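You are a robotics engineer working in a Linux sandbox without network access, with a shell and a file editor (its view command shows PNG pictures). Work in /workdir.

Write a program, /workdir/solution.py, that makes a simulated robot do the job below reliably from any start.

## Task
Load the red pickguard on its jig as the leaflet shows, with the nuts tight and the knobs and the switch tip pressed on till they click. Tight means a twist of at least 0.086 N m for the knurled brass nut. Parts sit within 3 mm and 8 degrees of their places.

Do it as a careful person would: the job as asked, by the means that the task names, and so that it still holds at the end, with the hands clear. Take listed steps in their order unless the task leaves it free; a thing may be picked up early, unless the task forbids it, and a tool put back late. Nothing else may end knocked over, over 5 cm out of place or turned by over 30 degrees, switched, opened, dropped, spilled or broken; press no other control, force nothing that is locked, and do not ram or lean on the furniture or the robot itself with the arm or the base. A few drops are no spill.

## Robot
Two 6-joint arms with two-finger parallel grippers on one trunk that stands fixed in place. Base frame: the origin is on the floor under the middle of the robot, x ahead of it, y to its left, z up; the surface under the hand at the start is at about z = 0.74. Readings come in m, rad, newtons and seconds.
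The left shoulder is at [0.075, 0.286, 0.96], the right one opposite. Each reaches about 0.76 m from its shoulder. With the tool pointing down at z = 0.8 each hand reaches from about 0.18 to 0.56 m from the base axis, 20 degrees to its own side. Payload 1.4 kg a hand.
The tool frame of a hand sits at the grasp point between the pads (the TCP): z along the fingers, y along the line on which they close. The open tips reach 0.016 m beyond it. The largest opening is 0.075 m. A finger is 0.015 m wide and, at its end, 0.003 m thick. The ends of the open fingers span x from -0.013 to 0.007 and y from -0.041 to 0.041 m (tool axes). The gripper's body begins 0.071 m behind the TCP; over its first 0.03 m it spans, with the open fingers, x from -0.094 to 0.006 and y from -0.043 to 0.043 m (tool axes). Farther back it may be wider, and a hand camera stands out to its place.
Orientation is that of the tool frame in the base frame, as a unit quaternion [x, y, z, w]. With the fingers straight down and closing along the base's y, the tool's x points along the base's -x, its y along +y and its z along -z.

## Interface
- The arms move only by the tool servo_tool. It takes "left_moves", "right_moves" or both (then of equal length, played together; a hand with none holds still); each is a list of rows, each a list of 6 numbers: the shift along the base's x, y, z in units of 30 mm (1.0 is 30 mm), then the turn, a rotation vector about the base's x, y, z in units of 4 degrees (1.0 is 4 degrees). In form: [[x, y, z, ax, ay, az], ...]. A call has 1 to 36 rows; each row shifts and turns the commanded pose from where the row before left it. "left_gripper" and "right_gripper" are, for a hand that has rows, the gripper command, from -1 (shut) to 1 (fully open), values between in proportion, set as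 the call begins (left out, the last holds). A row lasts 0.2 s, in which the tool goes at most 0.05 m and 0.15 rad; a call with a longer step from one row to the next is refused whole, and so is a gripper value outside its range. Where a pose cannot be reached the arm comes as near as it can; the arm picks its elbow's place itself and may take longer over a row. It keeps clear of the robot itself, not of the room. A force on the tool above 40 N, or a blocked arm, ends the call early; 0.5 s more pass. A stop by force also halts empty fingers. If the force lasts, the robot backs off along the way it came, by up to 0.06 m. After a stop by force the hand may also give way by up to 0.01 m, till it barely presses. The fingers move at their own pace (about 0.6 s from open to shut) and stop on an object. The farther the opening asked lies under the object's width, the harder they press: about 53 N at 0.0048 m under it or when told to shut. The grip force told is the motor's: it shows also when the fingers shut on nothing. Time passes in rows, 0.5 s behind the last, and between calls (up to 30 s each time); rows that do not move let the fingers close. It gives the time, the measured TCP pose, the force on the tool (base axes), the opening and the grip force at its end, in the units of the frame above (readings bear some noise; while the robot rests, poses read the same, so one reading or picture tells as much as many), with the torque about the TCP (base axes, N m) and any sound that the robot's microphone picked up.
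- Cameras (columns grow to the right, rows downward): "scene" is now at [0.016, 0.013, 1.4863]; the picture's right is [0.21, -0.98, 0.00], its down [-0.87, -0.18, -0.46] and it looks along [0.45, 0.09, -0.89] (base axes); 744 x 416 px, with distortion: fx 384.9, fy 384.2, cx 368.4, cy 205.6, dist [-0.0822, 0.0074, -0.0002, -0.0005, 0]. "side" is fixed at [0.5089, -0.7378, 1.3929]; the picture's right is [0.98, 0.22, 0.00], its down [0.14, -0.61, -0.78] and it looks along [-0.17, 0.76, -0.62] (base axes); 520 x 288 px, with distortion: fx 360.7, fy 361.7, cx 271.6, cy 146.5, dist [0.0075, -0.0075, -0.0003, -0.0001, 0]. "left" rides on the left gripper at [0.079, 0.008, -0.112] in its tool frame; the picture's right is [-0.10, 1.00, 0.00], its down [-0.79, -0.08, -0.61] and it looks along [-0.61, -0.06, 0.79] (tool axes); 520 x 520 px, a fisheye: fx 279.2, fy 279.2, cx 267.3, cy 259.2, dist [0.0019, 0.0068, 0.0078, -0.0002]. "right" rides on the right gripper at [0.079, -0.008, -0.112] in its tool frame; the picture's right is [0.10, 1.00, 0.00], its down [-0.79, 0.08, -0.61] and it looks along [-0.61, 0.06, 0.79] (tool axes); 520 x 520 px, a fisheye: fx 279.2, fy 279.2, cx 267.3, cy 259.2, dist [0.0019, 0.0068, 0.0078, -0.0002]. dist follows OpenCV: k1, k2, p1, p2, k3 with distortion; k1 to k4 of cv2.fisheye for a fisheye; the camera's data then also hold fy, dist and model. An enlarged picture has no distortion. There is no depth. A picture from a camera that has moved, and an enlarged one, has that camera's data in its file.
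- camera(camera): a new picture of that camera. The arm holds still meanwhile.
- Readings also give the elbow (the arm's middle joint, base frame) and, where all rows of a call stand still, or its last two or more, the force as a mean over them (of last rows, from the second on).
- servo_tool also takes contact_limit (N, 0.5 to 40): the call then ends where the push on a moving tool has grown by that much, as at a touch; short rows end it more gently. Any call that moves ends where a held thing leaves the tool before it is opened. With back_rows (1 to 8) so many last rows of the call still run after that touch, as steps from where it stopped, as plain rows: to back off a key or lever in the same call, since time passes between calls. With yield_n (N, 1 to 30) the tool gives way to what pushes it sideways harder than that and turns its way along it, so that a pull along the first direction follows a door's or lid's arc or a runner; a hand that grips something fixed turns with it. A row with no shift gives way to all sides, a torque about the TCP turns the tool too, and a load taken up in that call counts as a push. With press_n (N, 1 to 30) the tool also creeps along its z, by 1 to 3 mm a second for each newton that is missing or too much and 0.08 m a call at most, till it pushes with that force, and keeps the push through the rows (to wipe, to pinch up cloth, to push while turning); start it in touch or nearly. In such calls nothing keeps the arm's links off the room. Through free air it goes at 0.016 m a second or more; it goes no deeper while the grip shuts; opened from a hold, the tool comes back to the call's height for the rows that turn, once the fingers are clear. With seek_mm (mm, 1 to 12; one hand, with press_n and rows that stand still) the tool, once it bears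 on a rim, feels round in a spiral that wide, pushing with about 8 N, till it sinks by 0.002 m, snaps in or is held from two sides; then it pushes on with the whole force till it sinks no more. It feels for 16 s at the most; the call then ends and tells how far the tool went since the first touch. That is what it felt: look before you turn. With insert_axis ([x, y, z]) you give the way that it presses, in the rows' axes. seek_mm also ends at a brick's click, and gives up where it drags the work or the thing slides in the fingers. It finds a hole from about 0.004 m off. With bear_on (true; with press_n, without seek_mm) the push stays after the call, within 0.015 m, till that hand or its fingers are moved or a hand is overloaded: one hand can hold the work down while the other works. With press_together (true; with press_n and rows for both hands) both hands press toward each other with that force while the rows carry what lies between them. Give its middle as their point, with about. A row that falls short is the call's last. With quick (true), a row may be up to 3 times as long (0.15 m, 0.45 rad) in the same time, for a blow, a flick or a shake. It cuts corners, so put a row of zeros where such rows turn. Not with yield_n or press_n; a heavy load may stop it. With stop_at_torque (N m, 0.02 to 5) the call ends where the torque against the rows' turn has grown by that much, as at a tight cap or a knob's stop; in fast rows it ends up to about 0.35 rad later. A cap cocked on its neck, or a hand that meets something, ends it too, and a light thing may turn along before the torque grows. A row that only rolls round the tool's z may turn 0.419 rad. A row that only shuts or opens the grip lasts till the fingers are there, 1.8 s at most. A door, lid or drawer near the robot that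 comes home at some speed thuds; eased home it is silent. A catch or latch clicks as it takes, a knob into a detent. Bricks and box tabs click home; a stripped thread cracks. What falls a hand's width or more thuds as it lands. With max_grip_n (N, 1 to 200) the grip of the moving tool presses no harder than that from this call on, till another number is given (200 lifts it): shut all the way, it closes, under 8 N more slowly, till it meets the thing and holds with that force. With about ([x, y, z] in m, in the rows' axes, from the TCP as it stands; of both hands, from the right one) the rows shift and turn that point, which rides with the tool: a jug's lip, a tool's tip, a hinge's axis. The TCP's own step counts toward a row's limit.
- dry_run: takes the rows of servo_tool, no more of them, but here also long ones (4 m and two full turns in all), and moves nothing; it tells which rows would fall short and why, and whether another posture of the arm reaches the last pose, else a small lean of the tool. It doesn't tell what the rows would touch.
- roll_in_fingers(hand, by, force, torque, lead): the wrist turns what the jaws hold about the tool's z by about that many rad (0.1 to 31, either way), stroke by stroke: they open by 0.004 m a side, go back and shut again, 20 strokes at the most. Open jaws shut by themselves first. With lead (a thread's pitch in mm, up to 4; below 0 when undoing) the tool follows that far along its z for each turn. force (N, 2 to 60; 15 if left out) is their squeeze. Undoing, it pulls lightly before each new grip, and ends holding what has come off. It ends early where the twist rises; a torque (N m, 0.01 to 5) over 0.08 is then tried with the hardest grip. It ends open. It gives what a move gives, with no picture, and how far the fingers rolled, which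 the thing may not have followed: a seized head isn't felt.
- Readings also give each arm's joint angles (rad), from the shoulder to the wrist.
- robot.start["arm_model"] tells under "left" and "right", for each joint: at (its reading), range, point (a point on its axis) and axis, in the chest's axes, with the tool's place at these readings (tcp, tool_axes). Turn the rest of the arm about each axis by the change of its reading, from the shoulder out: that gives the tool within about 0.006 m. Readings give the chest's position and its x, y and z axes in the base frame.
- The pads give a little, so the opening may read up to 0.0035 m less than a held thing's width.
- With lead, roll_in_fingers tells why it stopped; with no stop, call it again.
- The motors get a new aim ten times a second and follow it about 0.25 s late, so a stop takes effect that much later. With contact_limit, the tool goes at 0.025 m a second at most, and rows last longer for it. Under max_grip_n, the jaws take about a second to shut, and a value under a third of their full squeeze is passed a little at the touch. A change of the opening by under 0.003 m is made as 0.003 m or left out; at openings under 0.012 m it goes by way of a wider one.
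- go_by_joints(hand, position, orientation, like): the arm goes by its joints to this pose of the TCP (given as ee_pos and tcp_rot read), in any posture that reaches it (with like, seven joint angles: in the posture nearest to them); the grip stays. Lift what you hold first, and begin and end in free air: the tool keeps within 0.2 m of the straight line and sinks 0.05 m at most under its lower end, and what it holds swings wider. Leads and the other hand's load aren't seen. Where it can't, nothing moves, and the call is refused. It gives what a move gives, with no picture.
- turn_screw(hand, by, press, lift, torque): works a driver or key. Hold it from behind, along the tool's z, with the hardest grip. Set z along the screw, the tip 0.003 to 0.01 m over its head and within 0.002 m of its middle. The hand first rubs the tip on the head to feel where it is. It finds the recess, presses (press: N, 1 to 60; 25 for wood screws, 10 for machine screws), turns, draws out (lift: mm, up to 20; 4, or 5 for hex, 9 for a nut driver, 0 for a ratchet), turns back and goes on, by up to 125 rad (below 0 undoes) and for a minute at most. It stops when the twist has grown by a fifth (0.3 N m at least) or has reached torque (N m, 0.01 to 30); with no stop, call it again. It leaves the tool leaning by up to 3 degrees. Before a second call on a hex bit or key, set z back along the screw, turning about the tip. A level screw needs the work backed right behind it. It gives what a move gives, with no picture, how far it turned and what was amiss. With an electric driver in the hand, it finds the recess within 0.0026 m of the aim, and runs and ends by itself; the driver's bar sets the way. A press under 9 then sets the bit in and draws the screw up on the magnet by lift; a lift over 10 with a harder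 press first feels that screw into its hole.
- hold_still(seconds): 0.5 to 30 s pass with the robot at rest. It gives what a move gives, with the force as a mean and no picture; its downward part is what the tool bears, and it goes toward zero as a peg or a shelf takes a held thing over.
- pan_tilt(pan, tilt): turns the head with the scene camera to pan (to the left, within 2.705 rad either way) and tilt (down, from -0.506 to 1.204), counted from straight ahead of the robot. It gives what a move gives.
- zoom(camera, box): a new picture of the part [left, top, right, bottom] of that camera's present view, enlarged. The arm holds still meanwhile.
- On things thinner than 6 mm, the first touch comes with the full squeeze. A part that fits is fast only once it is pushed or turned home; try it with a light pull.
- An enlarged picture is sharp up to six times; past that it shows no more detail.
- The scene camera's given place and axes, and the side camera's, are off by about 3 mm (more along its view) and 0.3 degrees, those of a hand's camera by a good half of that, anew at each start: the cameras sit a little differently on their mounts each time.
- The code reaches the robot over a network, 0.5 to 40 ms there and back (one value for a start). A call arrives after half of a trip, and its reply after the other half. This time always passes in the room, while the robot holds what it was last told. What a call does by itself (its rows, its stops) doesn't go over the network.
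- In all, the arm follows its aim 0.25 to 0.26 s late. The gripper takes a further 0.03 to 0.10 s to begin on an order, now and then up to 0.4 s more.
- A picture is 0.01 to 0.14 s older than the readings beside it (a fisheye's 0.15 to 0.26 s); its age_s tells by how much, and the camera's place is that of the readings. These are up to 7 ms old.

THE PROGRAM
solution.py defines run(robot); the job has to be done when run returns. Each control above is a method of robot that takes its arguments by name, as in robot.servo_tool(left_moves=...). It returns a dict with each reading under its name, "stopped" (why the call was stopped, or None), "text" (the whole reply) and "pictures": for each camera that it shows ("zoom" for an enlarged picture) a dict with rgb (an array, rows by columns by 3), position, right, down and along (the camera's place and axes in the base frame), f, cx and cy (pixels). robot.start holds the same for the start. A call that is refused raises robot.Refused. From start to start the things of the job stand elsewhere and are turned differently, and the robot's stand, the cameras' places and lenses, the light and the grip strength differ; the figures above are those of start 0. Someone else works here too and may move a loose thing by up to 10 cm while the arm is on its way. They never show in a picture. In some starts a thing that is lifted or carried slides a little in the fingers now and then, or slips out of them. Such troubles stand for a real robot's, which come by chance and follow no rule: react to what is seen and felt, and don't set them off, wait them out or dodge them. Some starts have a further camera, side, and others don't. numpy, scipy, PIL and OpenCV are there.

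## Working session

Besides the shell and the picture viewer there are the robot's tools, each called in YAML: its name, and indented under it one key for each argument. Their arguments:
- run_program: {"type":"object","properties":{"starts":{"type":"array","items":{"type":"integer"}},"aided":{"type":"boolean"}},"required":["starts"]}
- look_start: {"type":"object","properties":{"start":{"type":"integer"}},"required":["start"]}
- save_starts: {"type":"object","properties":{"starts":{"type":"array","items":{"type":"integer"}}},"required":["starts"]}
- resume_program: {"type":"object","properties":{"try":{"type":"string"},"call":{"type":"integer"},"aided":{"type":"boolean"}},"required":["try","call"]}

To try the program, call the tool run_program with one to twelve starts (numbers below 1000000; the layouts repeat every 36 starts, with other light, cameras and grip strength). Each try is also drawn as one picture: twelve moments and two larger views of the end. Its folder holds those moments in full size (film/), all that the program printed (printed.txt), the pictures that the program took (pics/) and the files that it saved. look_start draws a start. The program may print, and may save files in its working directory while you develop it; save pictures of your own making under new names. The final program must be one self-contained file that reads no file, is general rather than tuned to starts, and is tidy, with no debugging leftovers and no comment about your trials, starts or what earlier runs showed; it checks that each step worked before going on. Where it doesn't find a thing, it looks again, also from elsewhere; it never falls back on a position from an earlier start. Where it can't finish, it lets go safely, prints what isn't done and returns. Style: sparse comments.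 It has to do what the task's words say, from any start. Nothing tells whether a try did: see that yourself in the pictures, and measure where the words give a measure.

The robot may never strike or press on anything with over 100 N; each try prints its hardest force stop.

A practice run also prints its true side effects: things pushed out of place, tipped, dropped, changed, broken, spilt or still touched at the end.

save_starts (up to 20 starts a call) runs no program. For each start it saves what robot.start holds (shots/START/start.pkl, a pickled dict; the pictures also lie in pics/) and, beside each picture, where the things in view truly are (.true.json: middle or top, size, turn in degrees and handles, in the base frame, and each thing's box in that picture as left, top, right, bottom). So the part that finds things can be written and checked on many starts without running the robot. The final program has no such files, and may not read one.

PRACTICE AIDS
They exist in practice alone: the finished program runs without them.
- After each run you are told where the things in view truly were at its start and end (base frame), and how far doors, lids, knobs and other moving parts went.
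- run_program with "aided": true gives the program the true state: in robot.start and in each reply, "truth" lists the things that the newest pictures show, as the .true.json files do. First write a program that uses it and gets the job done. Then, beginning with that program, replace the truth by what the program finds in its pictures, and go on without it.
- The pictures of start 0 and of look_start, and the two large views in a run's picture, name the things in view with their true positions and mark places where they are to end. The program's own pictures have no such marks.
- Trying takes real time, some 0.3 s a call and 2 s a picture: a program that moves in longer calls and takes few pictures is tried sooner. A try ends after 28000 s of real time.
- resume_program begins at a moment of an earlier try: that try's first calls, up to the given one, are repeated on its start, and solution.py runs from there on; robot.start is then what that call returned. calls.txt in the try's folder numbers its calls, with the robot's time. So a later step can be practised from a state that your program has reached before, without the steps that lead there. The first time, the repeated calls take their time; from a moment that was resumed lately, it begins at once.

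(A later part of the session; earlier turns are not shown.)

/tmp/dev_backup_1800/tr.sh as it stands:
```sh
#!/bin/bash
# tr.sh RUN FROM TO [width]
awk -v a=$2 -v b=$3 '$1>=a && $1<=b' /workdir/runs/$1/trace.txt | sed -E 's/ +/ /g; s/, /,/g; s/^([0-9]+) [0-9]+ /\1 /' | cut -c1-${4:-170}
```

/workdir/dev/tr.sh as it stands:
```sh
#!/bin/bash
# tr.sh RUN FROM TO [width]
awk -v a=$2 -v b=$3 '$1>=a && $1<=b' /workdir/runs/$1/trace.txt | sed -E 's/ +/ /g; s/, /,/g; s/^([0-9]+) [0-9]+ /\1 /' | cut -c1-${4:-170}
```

```bash
cd /workdir/dev && cat p8_job.py
```

```text
# From the jig's middle: the bench's corners, and where other people's things and the wall stand, with their heights.
BENCH_LOW, BENCH_HIGH = np.array([-0.225, -0.425]), np.array([0.35, 0.4])
NEIGHBOURS = [((-1, 0.41), (1, 2), 0.02), ((0.04, 0.42), (1, 2), 0.09), ((0.16, 0.44), (1, 2), 0.27),
              ((-1, -2), (1, -0.43), 0.06), ((0.1, -2), (1, -0.422), 0.12), ((0.14, -2), (1, -0.58), 0.27),
              ((0.365, -2), (1, 2), 1.0)]

# Each step: kind, where on the jig, and in mm the height of its base when home and where it first touches.
Step = namedtuple("Step", "kind spot seat entry")
STEPS = ([Step(COIL, spot, -8.0, 0.0) for spot in COIL_SPOTS] + [Step(COVER, spot, -5.0, 10.3) for spot in COIL_SPOTS]
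         + [Step(POT, spot, -8.0, 0.0) for spot in POT_SPOTS] + [Step(SWITCH, SWITCH_SPOT, -24.0, 0.0)]
         + [Step(GUARD, (0, 0, 0), 5.0, 28.0)] + [Step(NUT, spot, 13.0, 28.0) for spot in POT_SPOTS]
         + [Step(KNOB, spot, 13.7, 28.0) for spot in POT_SPOTS] + [Step(TIP, SWITCH_SPOT, 14.0, 22.5)])
GUARD_TOP = 0.0073
TIGHT = 0.16
# How far aside a round part is set to rest on the rim of its place.
RIMS = {POT.name: 0.0045, KNOB.name: 0.0062, TIP.name: 0.0035}
# Where a part is tried in turn, in mm away from the camera and aside.
OFFSETS = np.vstack([np.outer([0, 0, 0.6, 0.6, -0.6, -0.6], [1, 0]), ring(1.4, 6)]) * MM
WIDE = (18, 13, 9, 6, 4, 2.5)
# How far the pickguard may sink when it slides in the fingers.
DROOP = pose(FINGERTIP, rot_y(0.28)) @ pose(-FINGERTIP)


def above(T, height):
    return shifted(T, [0, 0, height])


class Bench:
    """What is known of the things on the bench, and the ways of looking at them."""

    def __init__(self, robot):
        self.robot = robot
        self.arms = [Arm(robot, side) for side in SIDES]
        self.active, self.load, self.hold, self.started, self.way_back = None, None, None, None, []
        self.loose, self.mounted, self.fixtures, self.gone, self.failures, self.sought = [], [], {}, [], 0, None

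    def things(self):
        return self.mounted + self.loose + list(self.fixtures.values())

    def relief(self, *without):
        return Relief(self.ground, [thing for thing in self.things() if thing not in without and thing is not self.load])

    def missing(self):
        names = [step.kind.name for step in STEPS[len(self.mounted) - 1:]]
        for thing in self.loose:
            names.remove(thing.name)
        return names

    def park(self):
        arm = self.active
        if arm:
            arm.drift = np.eye(4)
            try:
                path = route(arm, PARKED[arm.side], self.relief(), arm.opening)
            except Failed:
                way_back, self.way_back = self.way_back, []
                arm.follow(way_back or [arm.q])
                path = route(arm, PARKED[arm.side], self.relief(), arm.opening)
            if not arm.follow(path):
                raise Failed("the %s arm was stopped on its way" % arm.side)
            self.active = None

    def travel(self, arm, T, opening=None):
        if self.active is not arm:
            self.park()
            self.active = arm
        arm.resync()
        if opening is not None and opening < arm.opening:
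            arm.grip(opening)
        load = apply(self.hold, self.load.shape.corners) if self.load else None
        if self.load and self.load.kind is GUARD:
            load = np.vstack([load, apply(DROOP, load)])
        path = route(arm, arm.joints(T), self.relief(), arm.width if opening is None else opening, load)
        self.way_back = path[::-1] + [arm.q]
        if not arm.follow(path, still=3, **({} if opening is None else arm.grip_options(opening))):
            raise Failed("the %s arm was stopped on its way" % arm.side)

    def scene_view(self, middle=None, zoom=4.0):
        if middle is None:
            view = self.wide = View(self.robot.camera(camera="scene")["pictures"]["scene"])
        else:
            size = np.array([self.wide.w, self.wide.h])
            middle = np.clip(middle, size / zoom / 2, size - size / zoom / 2)
            frame = np.r_[middle - size / zoom / 2, middle + size / zoom / 2]
            view = View(self.robot.zoom(camera="scene", box=frame.tolist())["pictures"]["zoom"])
        view.T = self.scene_error @ view.T
        return view

    def find_jig(self):
        self.jig, self.scene_error = Thing(JIG, flat_pose(0.45, 0.1, JIG_TOP, 0)), np.eye(4)
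        for pan in (0.15, -0.3, 0.6):
            self.robot.pan_tilt(pan=pan, tilt=1.05)
            flat = level_view([self.scene_view()], JIG_TOP, (0.1, -0.5), (0.85, 0.7), 0.0015)
            start = best_shift(flat, [turned(self.jig.pose, a, self.jig.centre()) for a in np.arange(-5, 6) * 0.03],
                               lambda *_: JIG.shape.edges, 0.35, 2)[1]
            views = [self.scene_view(self.wide.project(apply(start, [dx, 0, 0])), 4.4) for dx in (-0.08, 0.08)]
            fit = fit_pose(views, lambda *_: JIG.shape.edges, start, start, [0.01] * 3 + [0.008, 0.008, 0.03], (16, 12, 8, 5, 3, 2.5))
            if fit.support > 0.4:
                break
        else:
            raise Failed("the jig is not in view")
        self.wood = wood_tone(self.wide, Thing(JIG, fit.pose))
        level = flat_pose(*fit.pose[:2, 3], JIG_TOP, yaw_of(fit.pose))
        self.scene_error = level @ inv(fit.pose)
        self.lay_out(shifted(level, [-self.platform_shift(), 0, 0]))
        self.scene_error = self.jig.pose @ inv(fit.pose)

    def platform_shift(self):
        """How much farther out than it is the head sees the edge of the robot's platform, the first one from the robot's side."""
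        flat = level_view([self.scene_view()], SLAB_HIGH[2], (SLAB_HIGH[0] - 0.015, -0.2), (SLAB_HIGH[0] + 0.015, 0.2), 0.0005)
        steps = np.linalg.norm(np.diff(np.median(tones(flat, 0.7), 1), axis=0), axis=1)[::-1]
        peaks = np.flatnonzero((steps[:-1] > max(0.008, 0.15 * steps.max())) & (steps[:-1] > steps[1:]))
        return 0.0005 * (peaks[0] + 1.5) - 0.015 if len(peaks) else 0.0

    def lay_out(self, T):
        self.jig.pose, self.mounted = T, [self.jig]
        self.low, self.high = T[:2, 3] + BENCH_LOW, T[:2, 3] + BENCH_HIGH
        self.ground = np.full(MAP_SIZE, TABLE, np.float32)
        for low, high, height in NEIGHBOURS:
            (x0, y0), (x1, y1) = np.maximum(map_cells(T[:2, 3] + [low, high]), 0)
            self.ground[x0:x1, y0:y1] = TABLE + height

    def bench_views(self):
        """Enlarged pictures from the head that together show the whole bench."""
        wide = self.scene_view()
        grid = np.mgrid[self.low[0]:self.high[0] + 0.04:0.02, self.low[1] - 0.03:self.high[1] + 0.04:0.02].reshape(2, -1).T
        uv = wide.project(raised(grid[grid[:, 0] > SLAB_HIGH[0] + 0.02], TABLE))
        tile, views = np.array([wide.w, wide.h]) / 4 - 14, []
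        for row in np.arange(uv[:, 1].min(), uv[:, 1].max(), tile[1]):
            band = uv[(uv[:, 1] > row - 8) & (uv[:, 1] < row + tile[1] + 8), 0]
            views += [self.scene_view(np.array([column, row]) + tile / 2) for column in np.arange(band.min(), band.max(), tile[0])]
        return views

    def find_large(self, flat, kind, place, turns, reach):
        thing = Thing(kind, self.jig.pose @ pose(place))
        tries = [turned(thing.pose, a, thing.pose[:3, 3]) for a in turns]
        thing.pose = best_shift(flat, tries, lambda view, T: visible_edges(view, thing, T, self.things()), reach, 2)[1]
        fit = fit_thing(flat, thing, self.things(), world_prior(thing.pose, [0.005, 0.005, 0.0005], [0.002, 0.002, 0.05]), (6, 4, 2.5, 2.5))
        thing.pose = fit.pose
        return thing, fit.support

    def find_guard(self, flat):
        """Adds the pickguard to the loose things: it lies on its stand, or else askew where it fell."""
        guard, support = self.find_large(flat, GUARD, (0, 0.15, -0.0085), np.arange(-20, 21) * 0.03, 0.3)
        if support < 0.6 and "stand" in self.fixtures:
            fits = []
            for height in (-0.02, 0, 0.02):
                T = self.find_large(flat, GUARD, (0, 0.1, height), np.arange(-40, 41) * 0.03, 0.3)[0].pose
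                fits += [fit_thing(flat, guard, self.mounted, [0.01] * 3 + [0.08] * 3, WIDE + (2.5,), T @ pose(R=rot(turn)))
                         for turn in raised(np.vstack([ring(0.08, 6), ring(0.2, 10)]), 0)]
            guard.pose, support = max(fits, key=lambda fit: fit.support)[:2]
        if support > 0.4:
            self.loose.append(guard)
            self.fixtures.setdefault("stand", Thing(STAND, guard.pose))

    def survey(self):
        """Finds all that is not on the jig anew, with the head's camera."""
        self.park()
        views, known = self.bench_views(), self.loose
        self.loose = [thing for thing in known if thing.kind is not GUARD and self.beyond_survey(thing)]
        flat = level_view(views, TABLE, self.low - 0.03, self.high + 0.05, 0.001)
        for name in ("leaflet", "bar"):
            self.fixtures.pop(name, None)
        if GUARD.name in self.missing():
            self.find_guard(flat)
        self.fixtures["leaflet"] = self.find_large(flat, LEAFLET, (0.18, 0, -0.03), np.arange(-8, 9) * 0.02, 0.16)[0]
        bar, support = self.find_large(flat, BAR, (-0.12, -0.24, -0.03), np.arange(0, PI, 0.04), 0.15)
        if support > 0.3:
            self.fixtures["bar"] = bar
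        self.search(views, self.low, self.high, self.wood)
        self.loose = [thing for thing in self.loose if thing.kind is GUARD or thing in known or not thing.near(self.gone, 0.005)]
        for thing in known:
            twin = next((other for other in self.loose if other.name == thing.name and thing.near([other], 0.004)), None)
            if twin and thing.kind is NUT_UPSIDE_DOWN:
                twin.become(thing.kind, thing.pose)
        for thing in self.loose if known else ():
            thing.unsure = not thing.near([old for old in known if old.kind is thing.kind and not old.unsure], 0.004)

    def beyond_survey(self, thing):
        """Whether the head would miss a known thing: one that has fallen over, lies at its seat or is out of its sight."""
        fallen = thing.kind.rest is not None and not thing.unsure
        at_seat = thing.seat is not None and norm((thing.pose - thing.seat)[:2, 3]) < 0.03
        return fallen or at_seat or self.hidden(apply(thing.pose, thing.shape.corners)).mean() > 0.2

    def hidden(self, pts):
        """Which points the head can't see."""
        eye = self.wide.T[:3, 3]
        return np.any([SLAB.hides(eye, pts)] + [thing.shape.hides(apply(inv(thing.pose), eye), apply(inv(thing.pose), pts))
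                                               for thing in [self.jig, *self.fixtures.values()]], 0)

    def search(self, views, low, high, wood):
        kinds = PARTS * 2 + tuple(kind for kind in FALLEN if part_name(kind) == self.sought)
        for support in [None] + [thing for thing in self.things() if thing.name in TOPS]:
            corners = np.array([low, high]) if support is None else apply(support.pose, support.shape.corners)[:, :2]
            start, end = np.maximum(low, corners.min(0)), np.minimum(high, corners.max(0))
            if self.missing() and (end - start > 0.01).all():
                self.loose += find_parts(views, start, end, self.missing(), kinds, self.things(), wood, support)

    def viewpoints(self, arm, points, line):
        """For each point a random tool pose whose camera sees it along line, and which of these poses are safe."""
        tools = random_tools(len(points), 0.9)
        turns, distances = tools[:, :3, :3], np.linspace(0.2, 0.3, len(points))
        tools[:, :3, 3] = points - np.einsum("nij,nj->ni", turns, CAMERA_PLACE + np.outer(distances, line))
        q = arm.rough_joints(tools)
        keep = np.flatnonzero((joint_margin(q) > 0.12) & (q[:, 2] > 0.9) & (turns[:, 2] @ line < -0.55))
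        clear = self.relief().room(tools[keep], FULL_OPENING, 25) > 0.04
        return tools, keep[clear & (body_gap(arm, tools[keep], FULL_OPENING) > 0.03)]

    def go_over(self, point, slant=0.05):
        """Brings a hand's camera over a point, as nearly at this slant as it gets; gives that arm, if there is one."""
        line, options = unit(np.array([-0.26, 0, 0.97])), []
        for arm in self.arms:
            tools, keep = self.viewpoints(arm, np.tile(point, (4000, 1)), line)
            costs = (np.abs(np.arccos(-tools[keep, 2, :3] @ line) - slant)
                     + 0.05 * np.abs(arm.rough_joints(tools[keep])[:, 5]) + 0.15 * (arm is not self.active))
            options += [(cost, arm, T) for cost, T in zip(costs, tools[keep])]
        if options:
            _, arm, T = min(options, key=lambda option: option[0])
            arm.drift = np.eye(4)
            self.travel(arm, T, FULL_OPENING)
            return arm

    def look_round(self, name=None):
        """Looks for missing parts with the hands' cameras where the head can't see; for a named one, everywhere."""
        relief, patch, places = self.relief(), np.mgrid[-0.05:0.06:0.02, -0.06:0.07:0.02, 0:1].reshape(3, -1).T, []
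        for x in np.linspace(self.low[0] + 0.055, self.high[0] - 0.06, 4):
            for y in np.linspace(self.low[1] + 0.07, self.high[1] - 0.07, 6):
                pts = patch + [x, y, TABLE]
                if np.mean(relief.height(pts, 1) < TABLE + 0.05) > 0.3:
                    places.append((np.mean(self.hidden(pts) & (relief.height(pts, 1) < TABLE + 0.002)) < 0.15, y > 0.1, x, y))
        if name in self.missing() and name != GUARD.name and self.gone and self.gone[-1].name == name:
            lost = self.gone.pop()
            places.append((False, -1, *lost.centre()[:2]))
            lost.pose = self.grounded(lost)
            self.loose.append(lost)
            with suppress(Failed):
                self.inspect(lost, 0.05)
        for plain, _, x, y in sorted(places):
            for thing in [thing for thing in self.loose if thing.unsure and thing.kind in FALLEN]:
                with suppress(Failed):
                    self.inspect(thing)
            enough = any(thing.name == name for thing in self.loose) if name else plain or not self.missing()
            if enough:
                return
            point = np.array([x, y, TABLE])
            if arm := self.go_over(point):
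                self.search([arm.picture(point, 0.125)], np.maximum(self.low, point[:2] - 0.1),
                            np.minimum(self.high, point[:2] + 0.1), arm.wood)

    def fit_mounted(self, views, point, shift, turn, reach=0.0, reaches=(18, 12, 8, 5, 3, 2.5)):
        """Fits the jig with what is on it to pictures from one place; the pose that it gives is that of point."""
        frame = start = pose(point)
        samples = {view: np.vstack([carried(visible_edges(view, thing, thing.pose, self.things()), inv(frame) @ thing.pose)
                                    for thing in self.mounted]) for view in views}
        if reach:
            tries = [above(turned(frame, a, point), h) for a in np.arange(-2, 3) * turn / 2 for h in (-0.7 * reach, 0, 0.7 * reach)]
            start = best_shift(views[-1], tries, lambda view, _: samples[view], 2.2 * reach, 4)[1]
        return fit_pose(views, lambda view, _: samples[view], frame if start is None else start, frame, [shift] * 3 + [turn] * 3, reaches)

    def tour(self, arm, seed):
        """Points of the jig, each with a tool pose that shows it, in postures that differ as much as they can."""
        points = self.jig.pose[:3, 3] + np.random.default_rng(seed).uniform([-0.1, -0.07, 0], [0.06, 0.07, 0], (3000, 3))
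        tools, keep = self.viewpoints(arm, points, np.array([-0.48, 0, 0.88]))
        q = arm.rough_joints(tools)
        chosen = [keep[np.abs(q[keep, 4:]).sum(1).argmin()]]
        while len(chosen) < 9:
            gaps = np.linalg.norm((q[keep, None] - q[chosen]) * [3, 1.5, 1, 1, 1, 0.7], axis=-1).min(1)
            chosen.append(keep[gaps.argmax()])
        i = chosen[0]
        while chosen:
            i = chosen.pop(int(np.abs(q[chosen] - q[i]).max(1).argmin()))
            if arm.rough_joints(tools[i])[2] > 0.85:
                yield points[i], tools[i]

    def calibrate(self, arm):
        """Looks at the jig from many sides to learn where this arm's hand truly is."""
        sightings, good, woods = [], [], []
        for point, T in (stop for seed in (2, 3, 4) for stop in self.tour(arm, seed)):
            try:
                self.travel(arm, T, FULL_OPENING)
            except Failed:
                continue
            view, sure = arm.picture(point, 0.12), len(good) >= 4
            fit = self.fit_mounted([view], point, 0.03, 0.03 if sure else 0.11, 0.006 if sure else 0.018)
            if fit.support > 0.45 and fit.count > 80:
                spread = np.linalg.inv(fit.info + np.eye(6)) + np.diag([0.0003] * 3 + [0.0015] * 3) ** 2
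                sightings.append((fit.support, view, inv(view.T) @ fit.pose, pose(point), np.linalg.inv(np.linalg.cholesky(spread))))
                good = arm.calibrate([seen[1:] for seen in sightings if seen[0] > 0.8 * max(seen[0] for seen in sightings)])
                woods.append(wood_tone(view, self.jig))
            if len(good) == 9:
                break
        arm.find_fingers([seen[1] for seen in sightings])
        if len(good) < 5 or len(arm.calibrate(good)) < 5:
            raise Failed("the %s hand's camera can't make out the jig" % arm.side)
        arm.wood = np.median(woods, 0)

    def match(self, view, thing, trial, reach, span):
        """The best fit of a guess at how a thing lies, shifted by up to reach and turned by up to span."""
        kind, others = trial.kind, [other for other in self.things() if other is not thing]
        step = min(0.003 / kind.shape.radius, 0.26)
        turns = np.arange(-int(span / step), int(span / step) + 1) * step if kind is not POT else [0]
        starts = [best_shift(view, [turned(trial.pose, a, trial.centre()) for a in group],
                             lambda view, T: visible_edges(view, trial, T, others), reach)
                  for group in np.array_split(turns, int(np.ceil(len(turns) / max(3, len(turns) / 8))))]
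        starts = [trial.pose] + [T for _, T in sorted(starts, key=lambda pair: -pair[0])[:3] if T is not None]
        fit = max((fit_thing(view, trial, others, world_prior(T, [0.005, 0.005, 0.0015], [0.008, 0.008, 0.1]), (10, 7, 5, 3, 2.5), T)
                   for T in starts), key=lambda fit: fit.support)
        if kind is POT:
            trial.pose = by_its_board(view, Thing(POT, fit.pose), others, PI)
            return fit_thing(view, trial, others, world_prior(trial.pose, [0.001] * 3, [0.008, 0.008, 0.02]), (4, 3, 2.5))
        return fit

    def grounded(self, thing):
        """The level pose in which a thing would rest on what is under it."""
        level = np.percentile(self.relief(thing).height(thing.centre() + raised(ring(0.6 * thing.shape.radius, 16), 0), 0), 40)
        return flat_pose(*thing.pose[:2, 3], level, yaw_of(thing.pose))

    def see_loose(self, arm, thing, reach=0.014):
        """Looks at a thing under the hand and corrects its pose."""
        view = arm.picture(thing.centre(), thing.shape.radius + reach + 0.006)
        if len(visible_edges(view, thing, thing.pose, self.things())) < 12:
            return
        fit = self.match(view, thing, copy(thing), reach, 0.1 * (thing.kind.period > 0))
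        if fit.support < 0.37:
            self.forget(thing)
        thing.pose = fit.pose

    def at_rest(self, view, thing, reach):
        """The best fit among the ways in which a part stands or lies on a level top: the part so, and the fit's support."""
        kinds = [kind for kind in PARTS + FALLEN + OVERTURNED if part_name(kind) == thing.name and kind.shape is not thing.shape]
        start, rivals = self.grounded(thing), []
        for kind in [thing.kind][thing.is_propped():] + kinds:
            fit = self.match(view, thing, Thing(kind, start), reach, kind.period / 2)
            found = Thing(kind, fit.pose)
            rivals.append((found, fit.support * self.likely(view, found, thing), fit.count))
        fair = 0.7 * max(support for _, support, _ in rivals)
        return max(rivals, key=lambda rival: (rival[1] - fair) * rival[2])[:2]

    def likely(self, view, found, thing):
        twins = [other for other in self.things() if other is not thing and other.name == thing.name]
        return colour_misfit(view, found, view.arm.wood) < 16 and not found.near(twins, 0.008) and not green_beside(view, found)

    def any_way(self, views, thing, reach, found):
        """Weighs a part that was found at rest against all the ways in which it could be propped up."""
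        def support(rival):
            fits = [fit_thing(view, rival, others, [0.0015] * 3 + [0.01] * 3, (6, 4, 3, 2.5)) for view in views]
            return (np.mean([fit.support for fit in fits]) - 0.07 * rival.is_propped()) * self.likely(views[0], rival, thing)

        others, point = [other for other in self.things() if other is not thing], thing.centre()
        heights = self.relief(thing).height(point + raised(ring(reach, 24), 0), 0)
        levels = {TABLE if height < JIG_TOP - 0.012 else JIG_TOP + 0.003 for height in heights}
        rivals = find_any_way(views, next(kind for kind in PARTS if kind.name == thing.name), point, levels, reach, others)
        for rival in rivals[:1]:
            thing.become(rival.kind, rival.pose)
            rivals.append(self.at_rest(views[0], thing, 0.006)[0])
        return max(((rival, support(rival)) for rival in [found] + rivals), key=lambda pair: pair[1])

    def inspect(self, thing, reach=0.014):
        """Looks at a thing from above, where it shows best whether it stands or lies; after a mishap, also from aside."""
        thing.unsure, point, radius = False, thing.centre(), thing.shape.radius + reach + 0.012
        if arm := self.go_over(point):
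            view = arm.picture(point, radius)
            found, support = self.at_rest(view, thing, reach)
            if self.failures and support < 0.65 and (arm := self.go_over(point, 0.6)):
                found, support = self.any_way([view, arm.picture(point, radius)], thing, reach, found)
            if support < 0.37:
                thing.pose = shifted(thing.pose, point - thing.centre())
                self.forget(thing)
            thing.become(found.kind, found.pose)

    def forget(self, thing):
        self.loose.remove(thing)
        self.gone.append(thing)
        self.started = None if thing is self.started else self.started
        raise Failed("the %s is not where it was" % thing.name)

    def see_held(self, view, wide=False):
        """Corrects where the part lies in the fingers."""
        thing, frame = self.load, view.tool @ pose((0, 0, 0.01))
        if view.width < 0.003:
            raise Failed("the %s has slipped out" % thing.name)
        inner = inv(frame) @ view.tool @ self.hold

        def edges(view, T):
            return carried(visible_edges(view, thing, T @ inner, self.things()), inner)

        fit = fit_pose([view], edges, frame, frame, [0.0007] * 3 + [0.02] * 3, WIDE if wide else (8, 5, 3, 2.5))
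        if fit.support < 0.5 or (wide and thing.kind is GUARD):
            turns, drops = ((product((-0.05, 0, 0.05), (-0.05, 0, 0.06, 0.13, 0.2, 0.27), (-0.05, 0, 0.05)), [0]) if thing.kind is GUARD
                            else (np.outer(np.arange(-3, 4), [0, 0.13, 0]), np.arange(-1, 4) * 0.003))
            starts = [above(frame @ pose(R=rot(turn)), -drop) for turn in turns for drop in drops]
            fits = [fit_pose([view], edges, T, T, world_prior(T, [0.001, 0.001, 0.002], [0.03] * 3), WIDE) for T in starts]
            caution = (0.15 + 6 / max(fit.count, 1)) * np.array([20, 20, 20, 1, 1, 1])
            fit = max(fit._replace(support=fit.support + 0.04), *fits, key=lambda fit: fit.support - norm(caution * difference(frame, fit.pose)))
        thing.pose = fit.pose @ inner
        self.hold = inv(view.tool) @ thing.pose
        return fit

    def refit(self, view, thing):
        """Corrects the place and heading of a part that stands on the jig, within the play that it has there."""
        sigma = world_prior(thing.pose, [0.0005, 0.0005, 0.00005], [0.0005, 0.0005, 0.02])
        fit = fit_thing(view, thing, self.things(), sigma, (6, 4, 3, 2.5))
        if fit.support > 0.4 and fit.count > 50 and norm(fit.pose[:2, 3] - thing.seat[:2, 3]) < 0.0015:
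            thing.pose = fit.pose

    def find_lever(self, view, switch):
        """Corrects the switch's place by the bright end of its lever, which the pickguard may have pushed aside."""
        lever, others = Thing(LEVER, switch.pose), [thing for thing in self.things() if thing is not switch]
        start = best_shift(view, [lever.pose], lambda view, T: visible_edges(view, lever, T, others), 0.0025, 1)[1]
        if start is not None:
            fit = fit_thing(view, lever, others, world_prior(start, [0.001, 0.001, 0.00005], [0.0005] * 3), (3, 2.5, 2.5), start)
            if fit.support > 0.45 and fit.count > 20:
                switch.pose = fit.pose

    def sight(self, arm, point, radius, target=None, wide=False):
        """One picture that ties the hand to the jig, and the held part to the hand."""
        view = arm.picture(point, radius)
        if self.load:
            self.load.pose = view.tool @ self.hold
        views, fit = [view], self.fit_mounted([view], point, 0.002, 0.004)
        if fit.count < 110:
            views.append(arm.picture(point, radius + 0.045))
            fit = self.fit_mounted(views, point, 0.002, 0.004)
        if fit.support < 0.55:
            fit = max(fit, self.fit_mounted(views, point, 0.004, 0.004, 0.004), key=lambda fit: fit.support)
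        if fit.support < 0.3:
            raise Failed("the jig can't be made out")
        arm.drift = pose(point) @ inv(fit.pose) @ arm.drift
        arm.place_view(view)
        if self.load:
            view.held = self.see_held(view, wide)
        if target:
            self.refit(view, target)
        return view
```

```bash
cd /workdir/dev && ./tr.sh 044_start20 448 530 190 | cut -c1-190; ls /workdir/runs/044_start20 | head -20
```

```text
448 grip (1) 28.8
449 move (1) [0.1,-0.1,1.4] [-0.0,-0.0,0.1]
450 fit fit_mounted sup 0.75 n 352 [-0.4,-0.6,-0.1] [0.0,0.0,-0.2]
450 sight (1) 
450 fit check_seated sup 0.84 n 135 [-1.1,-0.0,0.5] [-0.3,-0.6,0.0]
450 fit refit sup 0.83 n 135 [-1.2,0.3,0.0] [-0.0,-0.0,0.1]
450 check_seated (1) SEATED cover [-1.2,0.3,0.0] [-0.0,-0.0,0.1]
450 STEP 6 cover
450 PICK cover right [689.3,-125.7,740.0] w 26.0 lean 42 via [326.8,-211.3]
455 fit match sup 0.81 n 150 [0.2,1.0,0.5] [0.1,0.1,0.0]
455 fit match sup 0.81 n 150 [-1.0,-0.2,0.5] [0.1,0.1,0.0]
456 move (1) [1.4,1.0,3.0] [0.2,-0.7,0.0]
457 settle (1) err 0.7 at [-0.6,0.4,1.1] [0.0,-0.2,0.1]
459 fit match sup 0.81 n 124 [0.7,-0.3,-0.6] [-0.0,-0.1,-0.1]
459 fit match sup 0.81 n 124 [1.8,0.7,-0.6] [-0.1,-0.1,-0.1]
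465 settle (6) err 0.7 at [0.6,-0.3,0.7] [0.1,-0.9,-0.0]
466 move (1) [-1.9,0.1,-1.0] [0.1,0.4,0.1]
469 settle (3) err 0.5 at [0.3,0.5,-0.2] [0.3,-0.2,-0.0]
471 grip (1) 0.0
472 grip (1) 0.0
472 FAILED Failed('the fingers did not close on the cover') 
472 PRINT Trouble: the fingers did not close on the cover
475 grip (1) 10.9
476 move (1) [-0.1,0.4,2.9] [-0.0,0.1,0.0]
486 fit find_large sup 0.65 n 489 [-0.2,1.8,-0.6] [-0.1,0.1,-0.2]
486 find_guard (0) [([490.0,399.0,760.9],[-0.1,0.1,-0.3])]
486 fit find_large sup 0.80 n 89 [-0.6,-0.9,0.2] [0.0,-0.0,0.4]
486 fit find_large sup 0.43 n 96 [0.9,-1.9,-0.0] [-0.0,-0.0,-0.2]
486 survey (10) jig [466.8,138.7,770.0] pickgua(490,399,761|-0) cover(707,-109,740|14) switch(267,185,740|88) pot(365,-23,740|-104) pot(366,-160,740|165) pot(456,-240,740|158) knob(542,-193,
486 look_round (0) pickgua(490,399,761|-0) cover(707,-109,740|14) switch(267,185,740|88) pot(365,-23,740|-104) pot(366,-160,740|165) pot(456,-240,740|158) knob(542,-193,740|-0) knob(418,-62,
486 STEP 6 cover
490 fit match sup 0.80 n 148 [0.5,1.6,1.6] [0.2,-0.1,0.2]
490 fit match sup 0.80 n 148 [-0.6,0.2,1.5] [0.2,-0.1,0.2]
490 fit match sup 0.80 n 148 [-0.5,1.0,1.5] [0.2,-0.1,-4.5]
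490 fit match sup 0.19 n 148 [-0.4,0.3,0.2] [0.0,-0.1,-0.8]
490 fit match sup 0.44 n 197 [-2.3,1.0,2.4] [0.4,0.1,0.1]
490 fit match sup 0.42 n 197 [-0.8,-0.1,2.0] [0.4,0.1,0.1]
490 fit match sup 0.27 n 150 [-0.1,0.3,0.8] [0.2,0.0,1.1]
490 fit match sup 0.31 n 150 [-0.5,-0.1,-0.4] [-0.0,-0.0,-0.8]
490 fit match sup 0.45 n 195 [0.6,1.6,0.4] [0.2,0.1,0.3]
490 fit match sup 0.45 n 195 [-0.4,0.3,0.3] [0.2,0.1,0.3]
490 fit match sup 0.45 n 195 [-0.3,1.0,0.3] [0.2,0.1,-4.4]
490 fit match sup 0.13 n 195 [-0.6,0.4,0.0] [-0.0,0.0,1.4]
490 at_rest (0) cover [707.6,-107.8,750.6] tilt 0 sup 0.80
490 inspect (4) cover [707.6,-107.8,741.6] 14
490 PICK cover right [707.6,-107.8,741.6] w 18.4 lean 50 via [276.8,298.7]
492 grip (1) 32.2
494 fit match sup 0.79 n 150 [-1.0,-0.3,-0.5] [-0.1,0.3,-0.1]
494 fit match sup 0.79 n 150 [1.1,0.4,-0.5] [-0.1,0.3,-0.1]
495 move (1) [-0.9,0.4,0.5] [0.1,0.3,0.2]
495 settle (0) err 1.0 at [-0.9,0.4,0.5] [0.1,0.3,0.2]
496 move (1) [0.1,-0.7,0.7] [-0.1,-0.0,-0.1]
496 settle (0) err 0.7 at [0.1,-0.7,0.7] [-0.1,-0.0,-0.1]
498 grip (1) 18.3
499 grip (1) 17.7
500 move (1) [2.0,1.1,7.4] [0.2,-0.8,0.0]
501 see_held sup 0.79 n 104 [-0.1,0.1,-0.0] [-0.1,0.0,-0.4]
503 ! servo_tool heard: thud | stopped in row 16 (right hand): the held thing left the tool; the commanded pose is now the measured one
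503 FAILED Failed('the right arm was stopped on its way') 
503 PRINT Trouble: the right arm was stopped on its way
506 grip (1) 10.9
507 move (1) [0.9,0.4,-0.4] [0.0,-0.2,0.2]
516 fit find_large sup 0.65 n 489 [-0.2,1.9,-0.6] [-0.1,0.1,-0.2]
516 find_guard (0) [([490.0,399.0,760.9],[-0.1,0.1,-0.3])]
516 fit find_large sup 0.81 n 89 [-0.6,-0.8,0.2] [0.0,-0.0,0.4]
516 fit find_large sup 0.43 n 96 [1.0,-1.9,-0.0] [-0.0,-0.0,-0.2]
516 survey (9) jig [466.8,138.7,770.0] pickgua(490,399,761|-0) switch(267,185,740|88) pot(365,-23,740|-104) pot(366,-160,740|165) pot(456,-240,740|157) knob(542,-193,740|-0) knob(418,-62,740
519 fit match sup 0.03 n 132 [-0.1,-0.0,-0.0] [-0.0,-0.0,-0.1]
519 fit match sup 0.13 n 132 [0.4,-1.9,-0.0] [-0.0,0.0,-0.9]
519 fit match sup 0.08 n 145 [0.3,-0.8,-0.0] [0.0,0.0,-0.1]
519 fit match sup 0.11 n 129 [2.1,-0.6,-0.1] [0.0,0.0,2.9]
519 fit match sup 0.04 n 88 [-0.0,-0.1,-0.0] [0.0,0.0,-0.2]
519 fit match sup 0.15 n 126 [1.2,-2.6,-0.1] [-0.0,0.0,-1.7]
519 fit match sup 0.25 n 190 [3.0,-0.5,0.6] [-0.0,-0.0,1.0]
519 fit match sup 0.10 n 141 [-2.0,-2.6,0.0] [0.0,-0.0,-3.4]
519 fit match sup 0.03 n 144 [0.1,-0.0,-0.0] [0.0,0.0,0.0]
519 fit match sup 0.15 n 192 [1.7,0.7,0.0] [-0.0,0.0,0.8]
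519 fit match sup 0.08 n 171 [-0.8,-0.3,0.0] [0.0,-0.0,0.7]
519 fit match sup 0.08 n 191 [-0.5,-1.1,0.0] [0.0,-0.0,-1.0]
519 at_rest (0) lying cover [469.4,-237.3,749.9] tilt 0 sup 0.25
522 fit match sup 0.16 n 129 [-1.3,0.7,0.0] [-0.0,0.0,2.3]
522 fit match sup 0.22 n 125 [-0.2,-1.4,-0.1] [-0.0,-0.0,0.1]
522 fit match sup 0.22 n 124 [0.2,-0.4,-0.0] [0.0,-0.0,-4.5]
522 fit match sup 0.13 n 139 [1.3,-0.8,0.1] [0.0,-0.0,-0.1]
522 fit match sup 0.28 n 179 [2.4,1.6,0.5] [-0.1,-0.0,-0.2]
522 fit match sup 0.30 n 180 [1.1,0.5,0.5] [-0.1,-0.0,-0.5]
522 fit match sup 0.18 n 121 [-0.3,0.1,-0.2] [-0.0,0.0,1.0]
522 fit match sup 0.17 n 125 [0.7,0.5,-0.1] [-0.0,0.0,-0.9]
522 fit match sup 0.26 n 185 [-1.6,1.5,0.1] [-0.0,-0.0,0.0]
522 fit match sup 0.26 n 185 [-0.8,0.2,0.1] [0.0,-0.0,0.0]
522 fit match sup 0.26 n 185 [2.3,1.6,0.1] [0.0,-0.0,-4.7]
522 fit match sup 0.12 n 187 [1.1,-1.0,-0.0] [-0.0,-0.0,-3.1]
522 at_rest (0) lying cover [478.8,-237.2,749.8] tilt 0 sup 0.30
522 any_way (0) lying cover [478.8,-237.2,749.8] tilt 0 sup 0.39
522 inspect (6) lying cover [478.8,-237.2,740.5] -1
522 look_round (6) pickgua(490,399,761|-0) switch(267,185,740|88) pot(365,-23,740|-104) pot(366,-160,740|165) pot(456,-240,740|157) knob(542,-193,740|-0) knob(418,-62,740|-0) knob(390,-107,7
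522 STEP 6 cover
525 fit match sup 0.11 n 88 [-1.1,0.1,0.1] [0.0,0.0,-1.4]
525 fit match sup 0.35 n 78 [2.2,0.3,0.1] [0.0,0.0,-0.4]
525 fit match sup 0.37 n 78 [3.4,0.3,0.1] [0.0,0.0,0.5]
525 fit match sup 0.36 n 78 [0.8,0.1,0.1] [0.0,0.0,1.5]
525 fit match sup 0.31 n 122 [0.3,-3.5,1.0] [0.0,-0.0,0.5]
525 fit match sup 0.31 n 122 [1.1,-0.3,1.0] [-0.0,-0.0,0.5]
525 fit match sup 0.28 n 122 [-0.9,0.7,1.0] [-0.0,-0.0,-4.2]
525 fit match sup 0.10 n 125 [0.3,-1.9,-0.0] [-0.0,0.0,0.9]
525 fit match sup 0.06 n 143 [0.4,-0.2,-0.1] [0.0,-0.0,-0.9]
525 fit match sup 0.28 n 144 [-0.4,-0.0,0.6] [-0.0,-0.0,0.5]
525 fit match sup 0.25 n 144 [1.4,0.5,0.5] [-0.0,-0.0,-4.2]
525 fit match sup 0.09 n 183 [0.2,-0.5,0.0] [0.0,-0.0,0.1]
525 at_rest (0) lying cover [496.0,-240.4,749.4] tilt 0 sup 0.37
528 fit match sup 0.34 n 130 [-1.4,-1.0,1.2] [0.0,-0.0,-0.0]
528 fit match sup 0.34 n 130 [-0.1,0.1,1.1] [-0.0,0.0,-0.0]
528 fit match sup 0.34 n 130 [0.7,0.3,1.1] [-0.0,0.0,-4.7]
528 fit match sup 0.08 n 146 [-0.1,-1.1,-0.0] [-0.0,0.0,-1.8]
528 fit match sup 0.36 n 79 [2.1,-0.7,0.1] [0.0,0.0,-0.1]
528 fit match sup 0.35 n 80 [0.9,0.4,0.1] [0.0,0.0,-0.1]
528 fit match sup 0.36 n 79 [1.0,0.2,0.1] [0.0,0.0,0.9]
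528 fit match sup 0.36 n 79 [1.0,0.2,0.1] [0.0,0.0,-1.0]
528 fit match sup 0.30 n 144 [2.0,-1.0,0.6] [0.0,0.0,-0.0]
528 fit match sup 0.30 n 144 [0.6,-0.1,0.6] [-0.0,0.0,-0.0]
528 fit match sup 0.30 n 144 [0.6,-0.1,0.6] [-0.0,0.0,-4.7]
528 fit match sup 0.05 n 186 [1.6,1.1,-0.0] [0.0,0.0,0.8]
528 at_rest (0) cover [495.2,-240.7,750.2] tilt 0 sup 0.34
528 any_way (0) lying cover [496.0,-240.4,749.4] tilt 0 sup 0.35
528 FAILED Failed('the cover is not where it was') 
528 PRINT Trouble: the cover is not where it was
calls.txt
film
film.png
log.pkl
pics
printed.txt
solution.py
trace.txt
```

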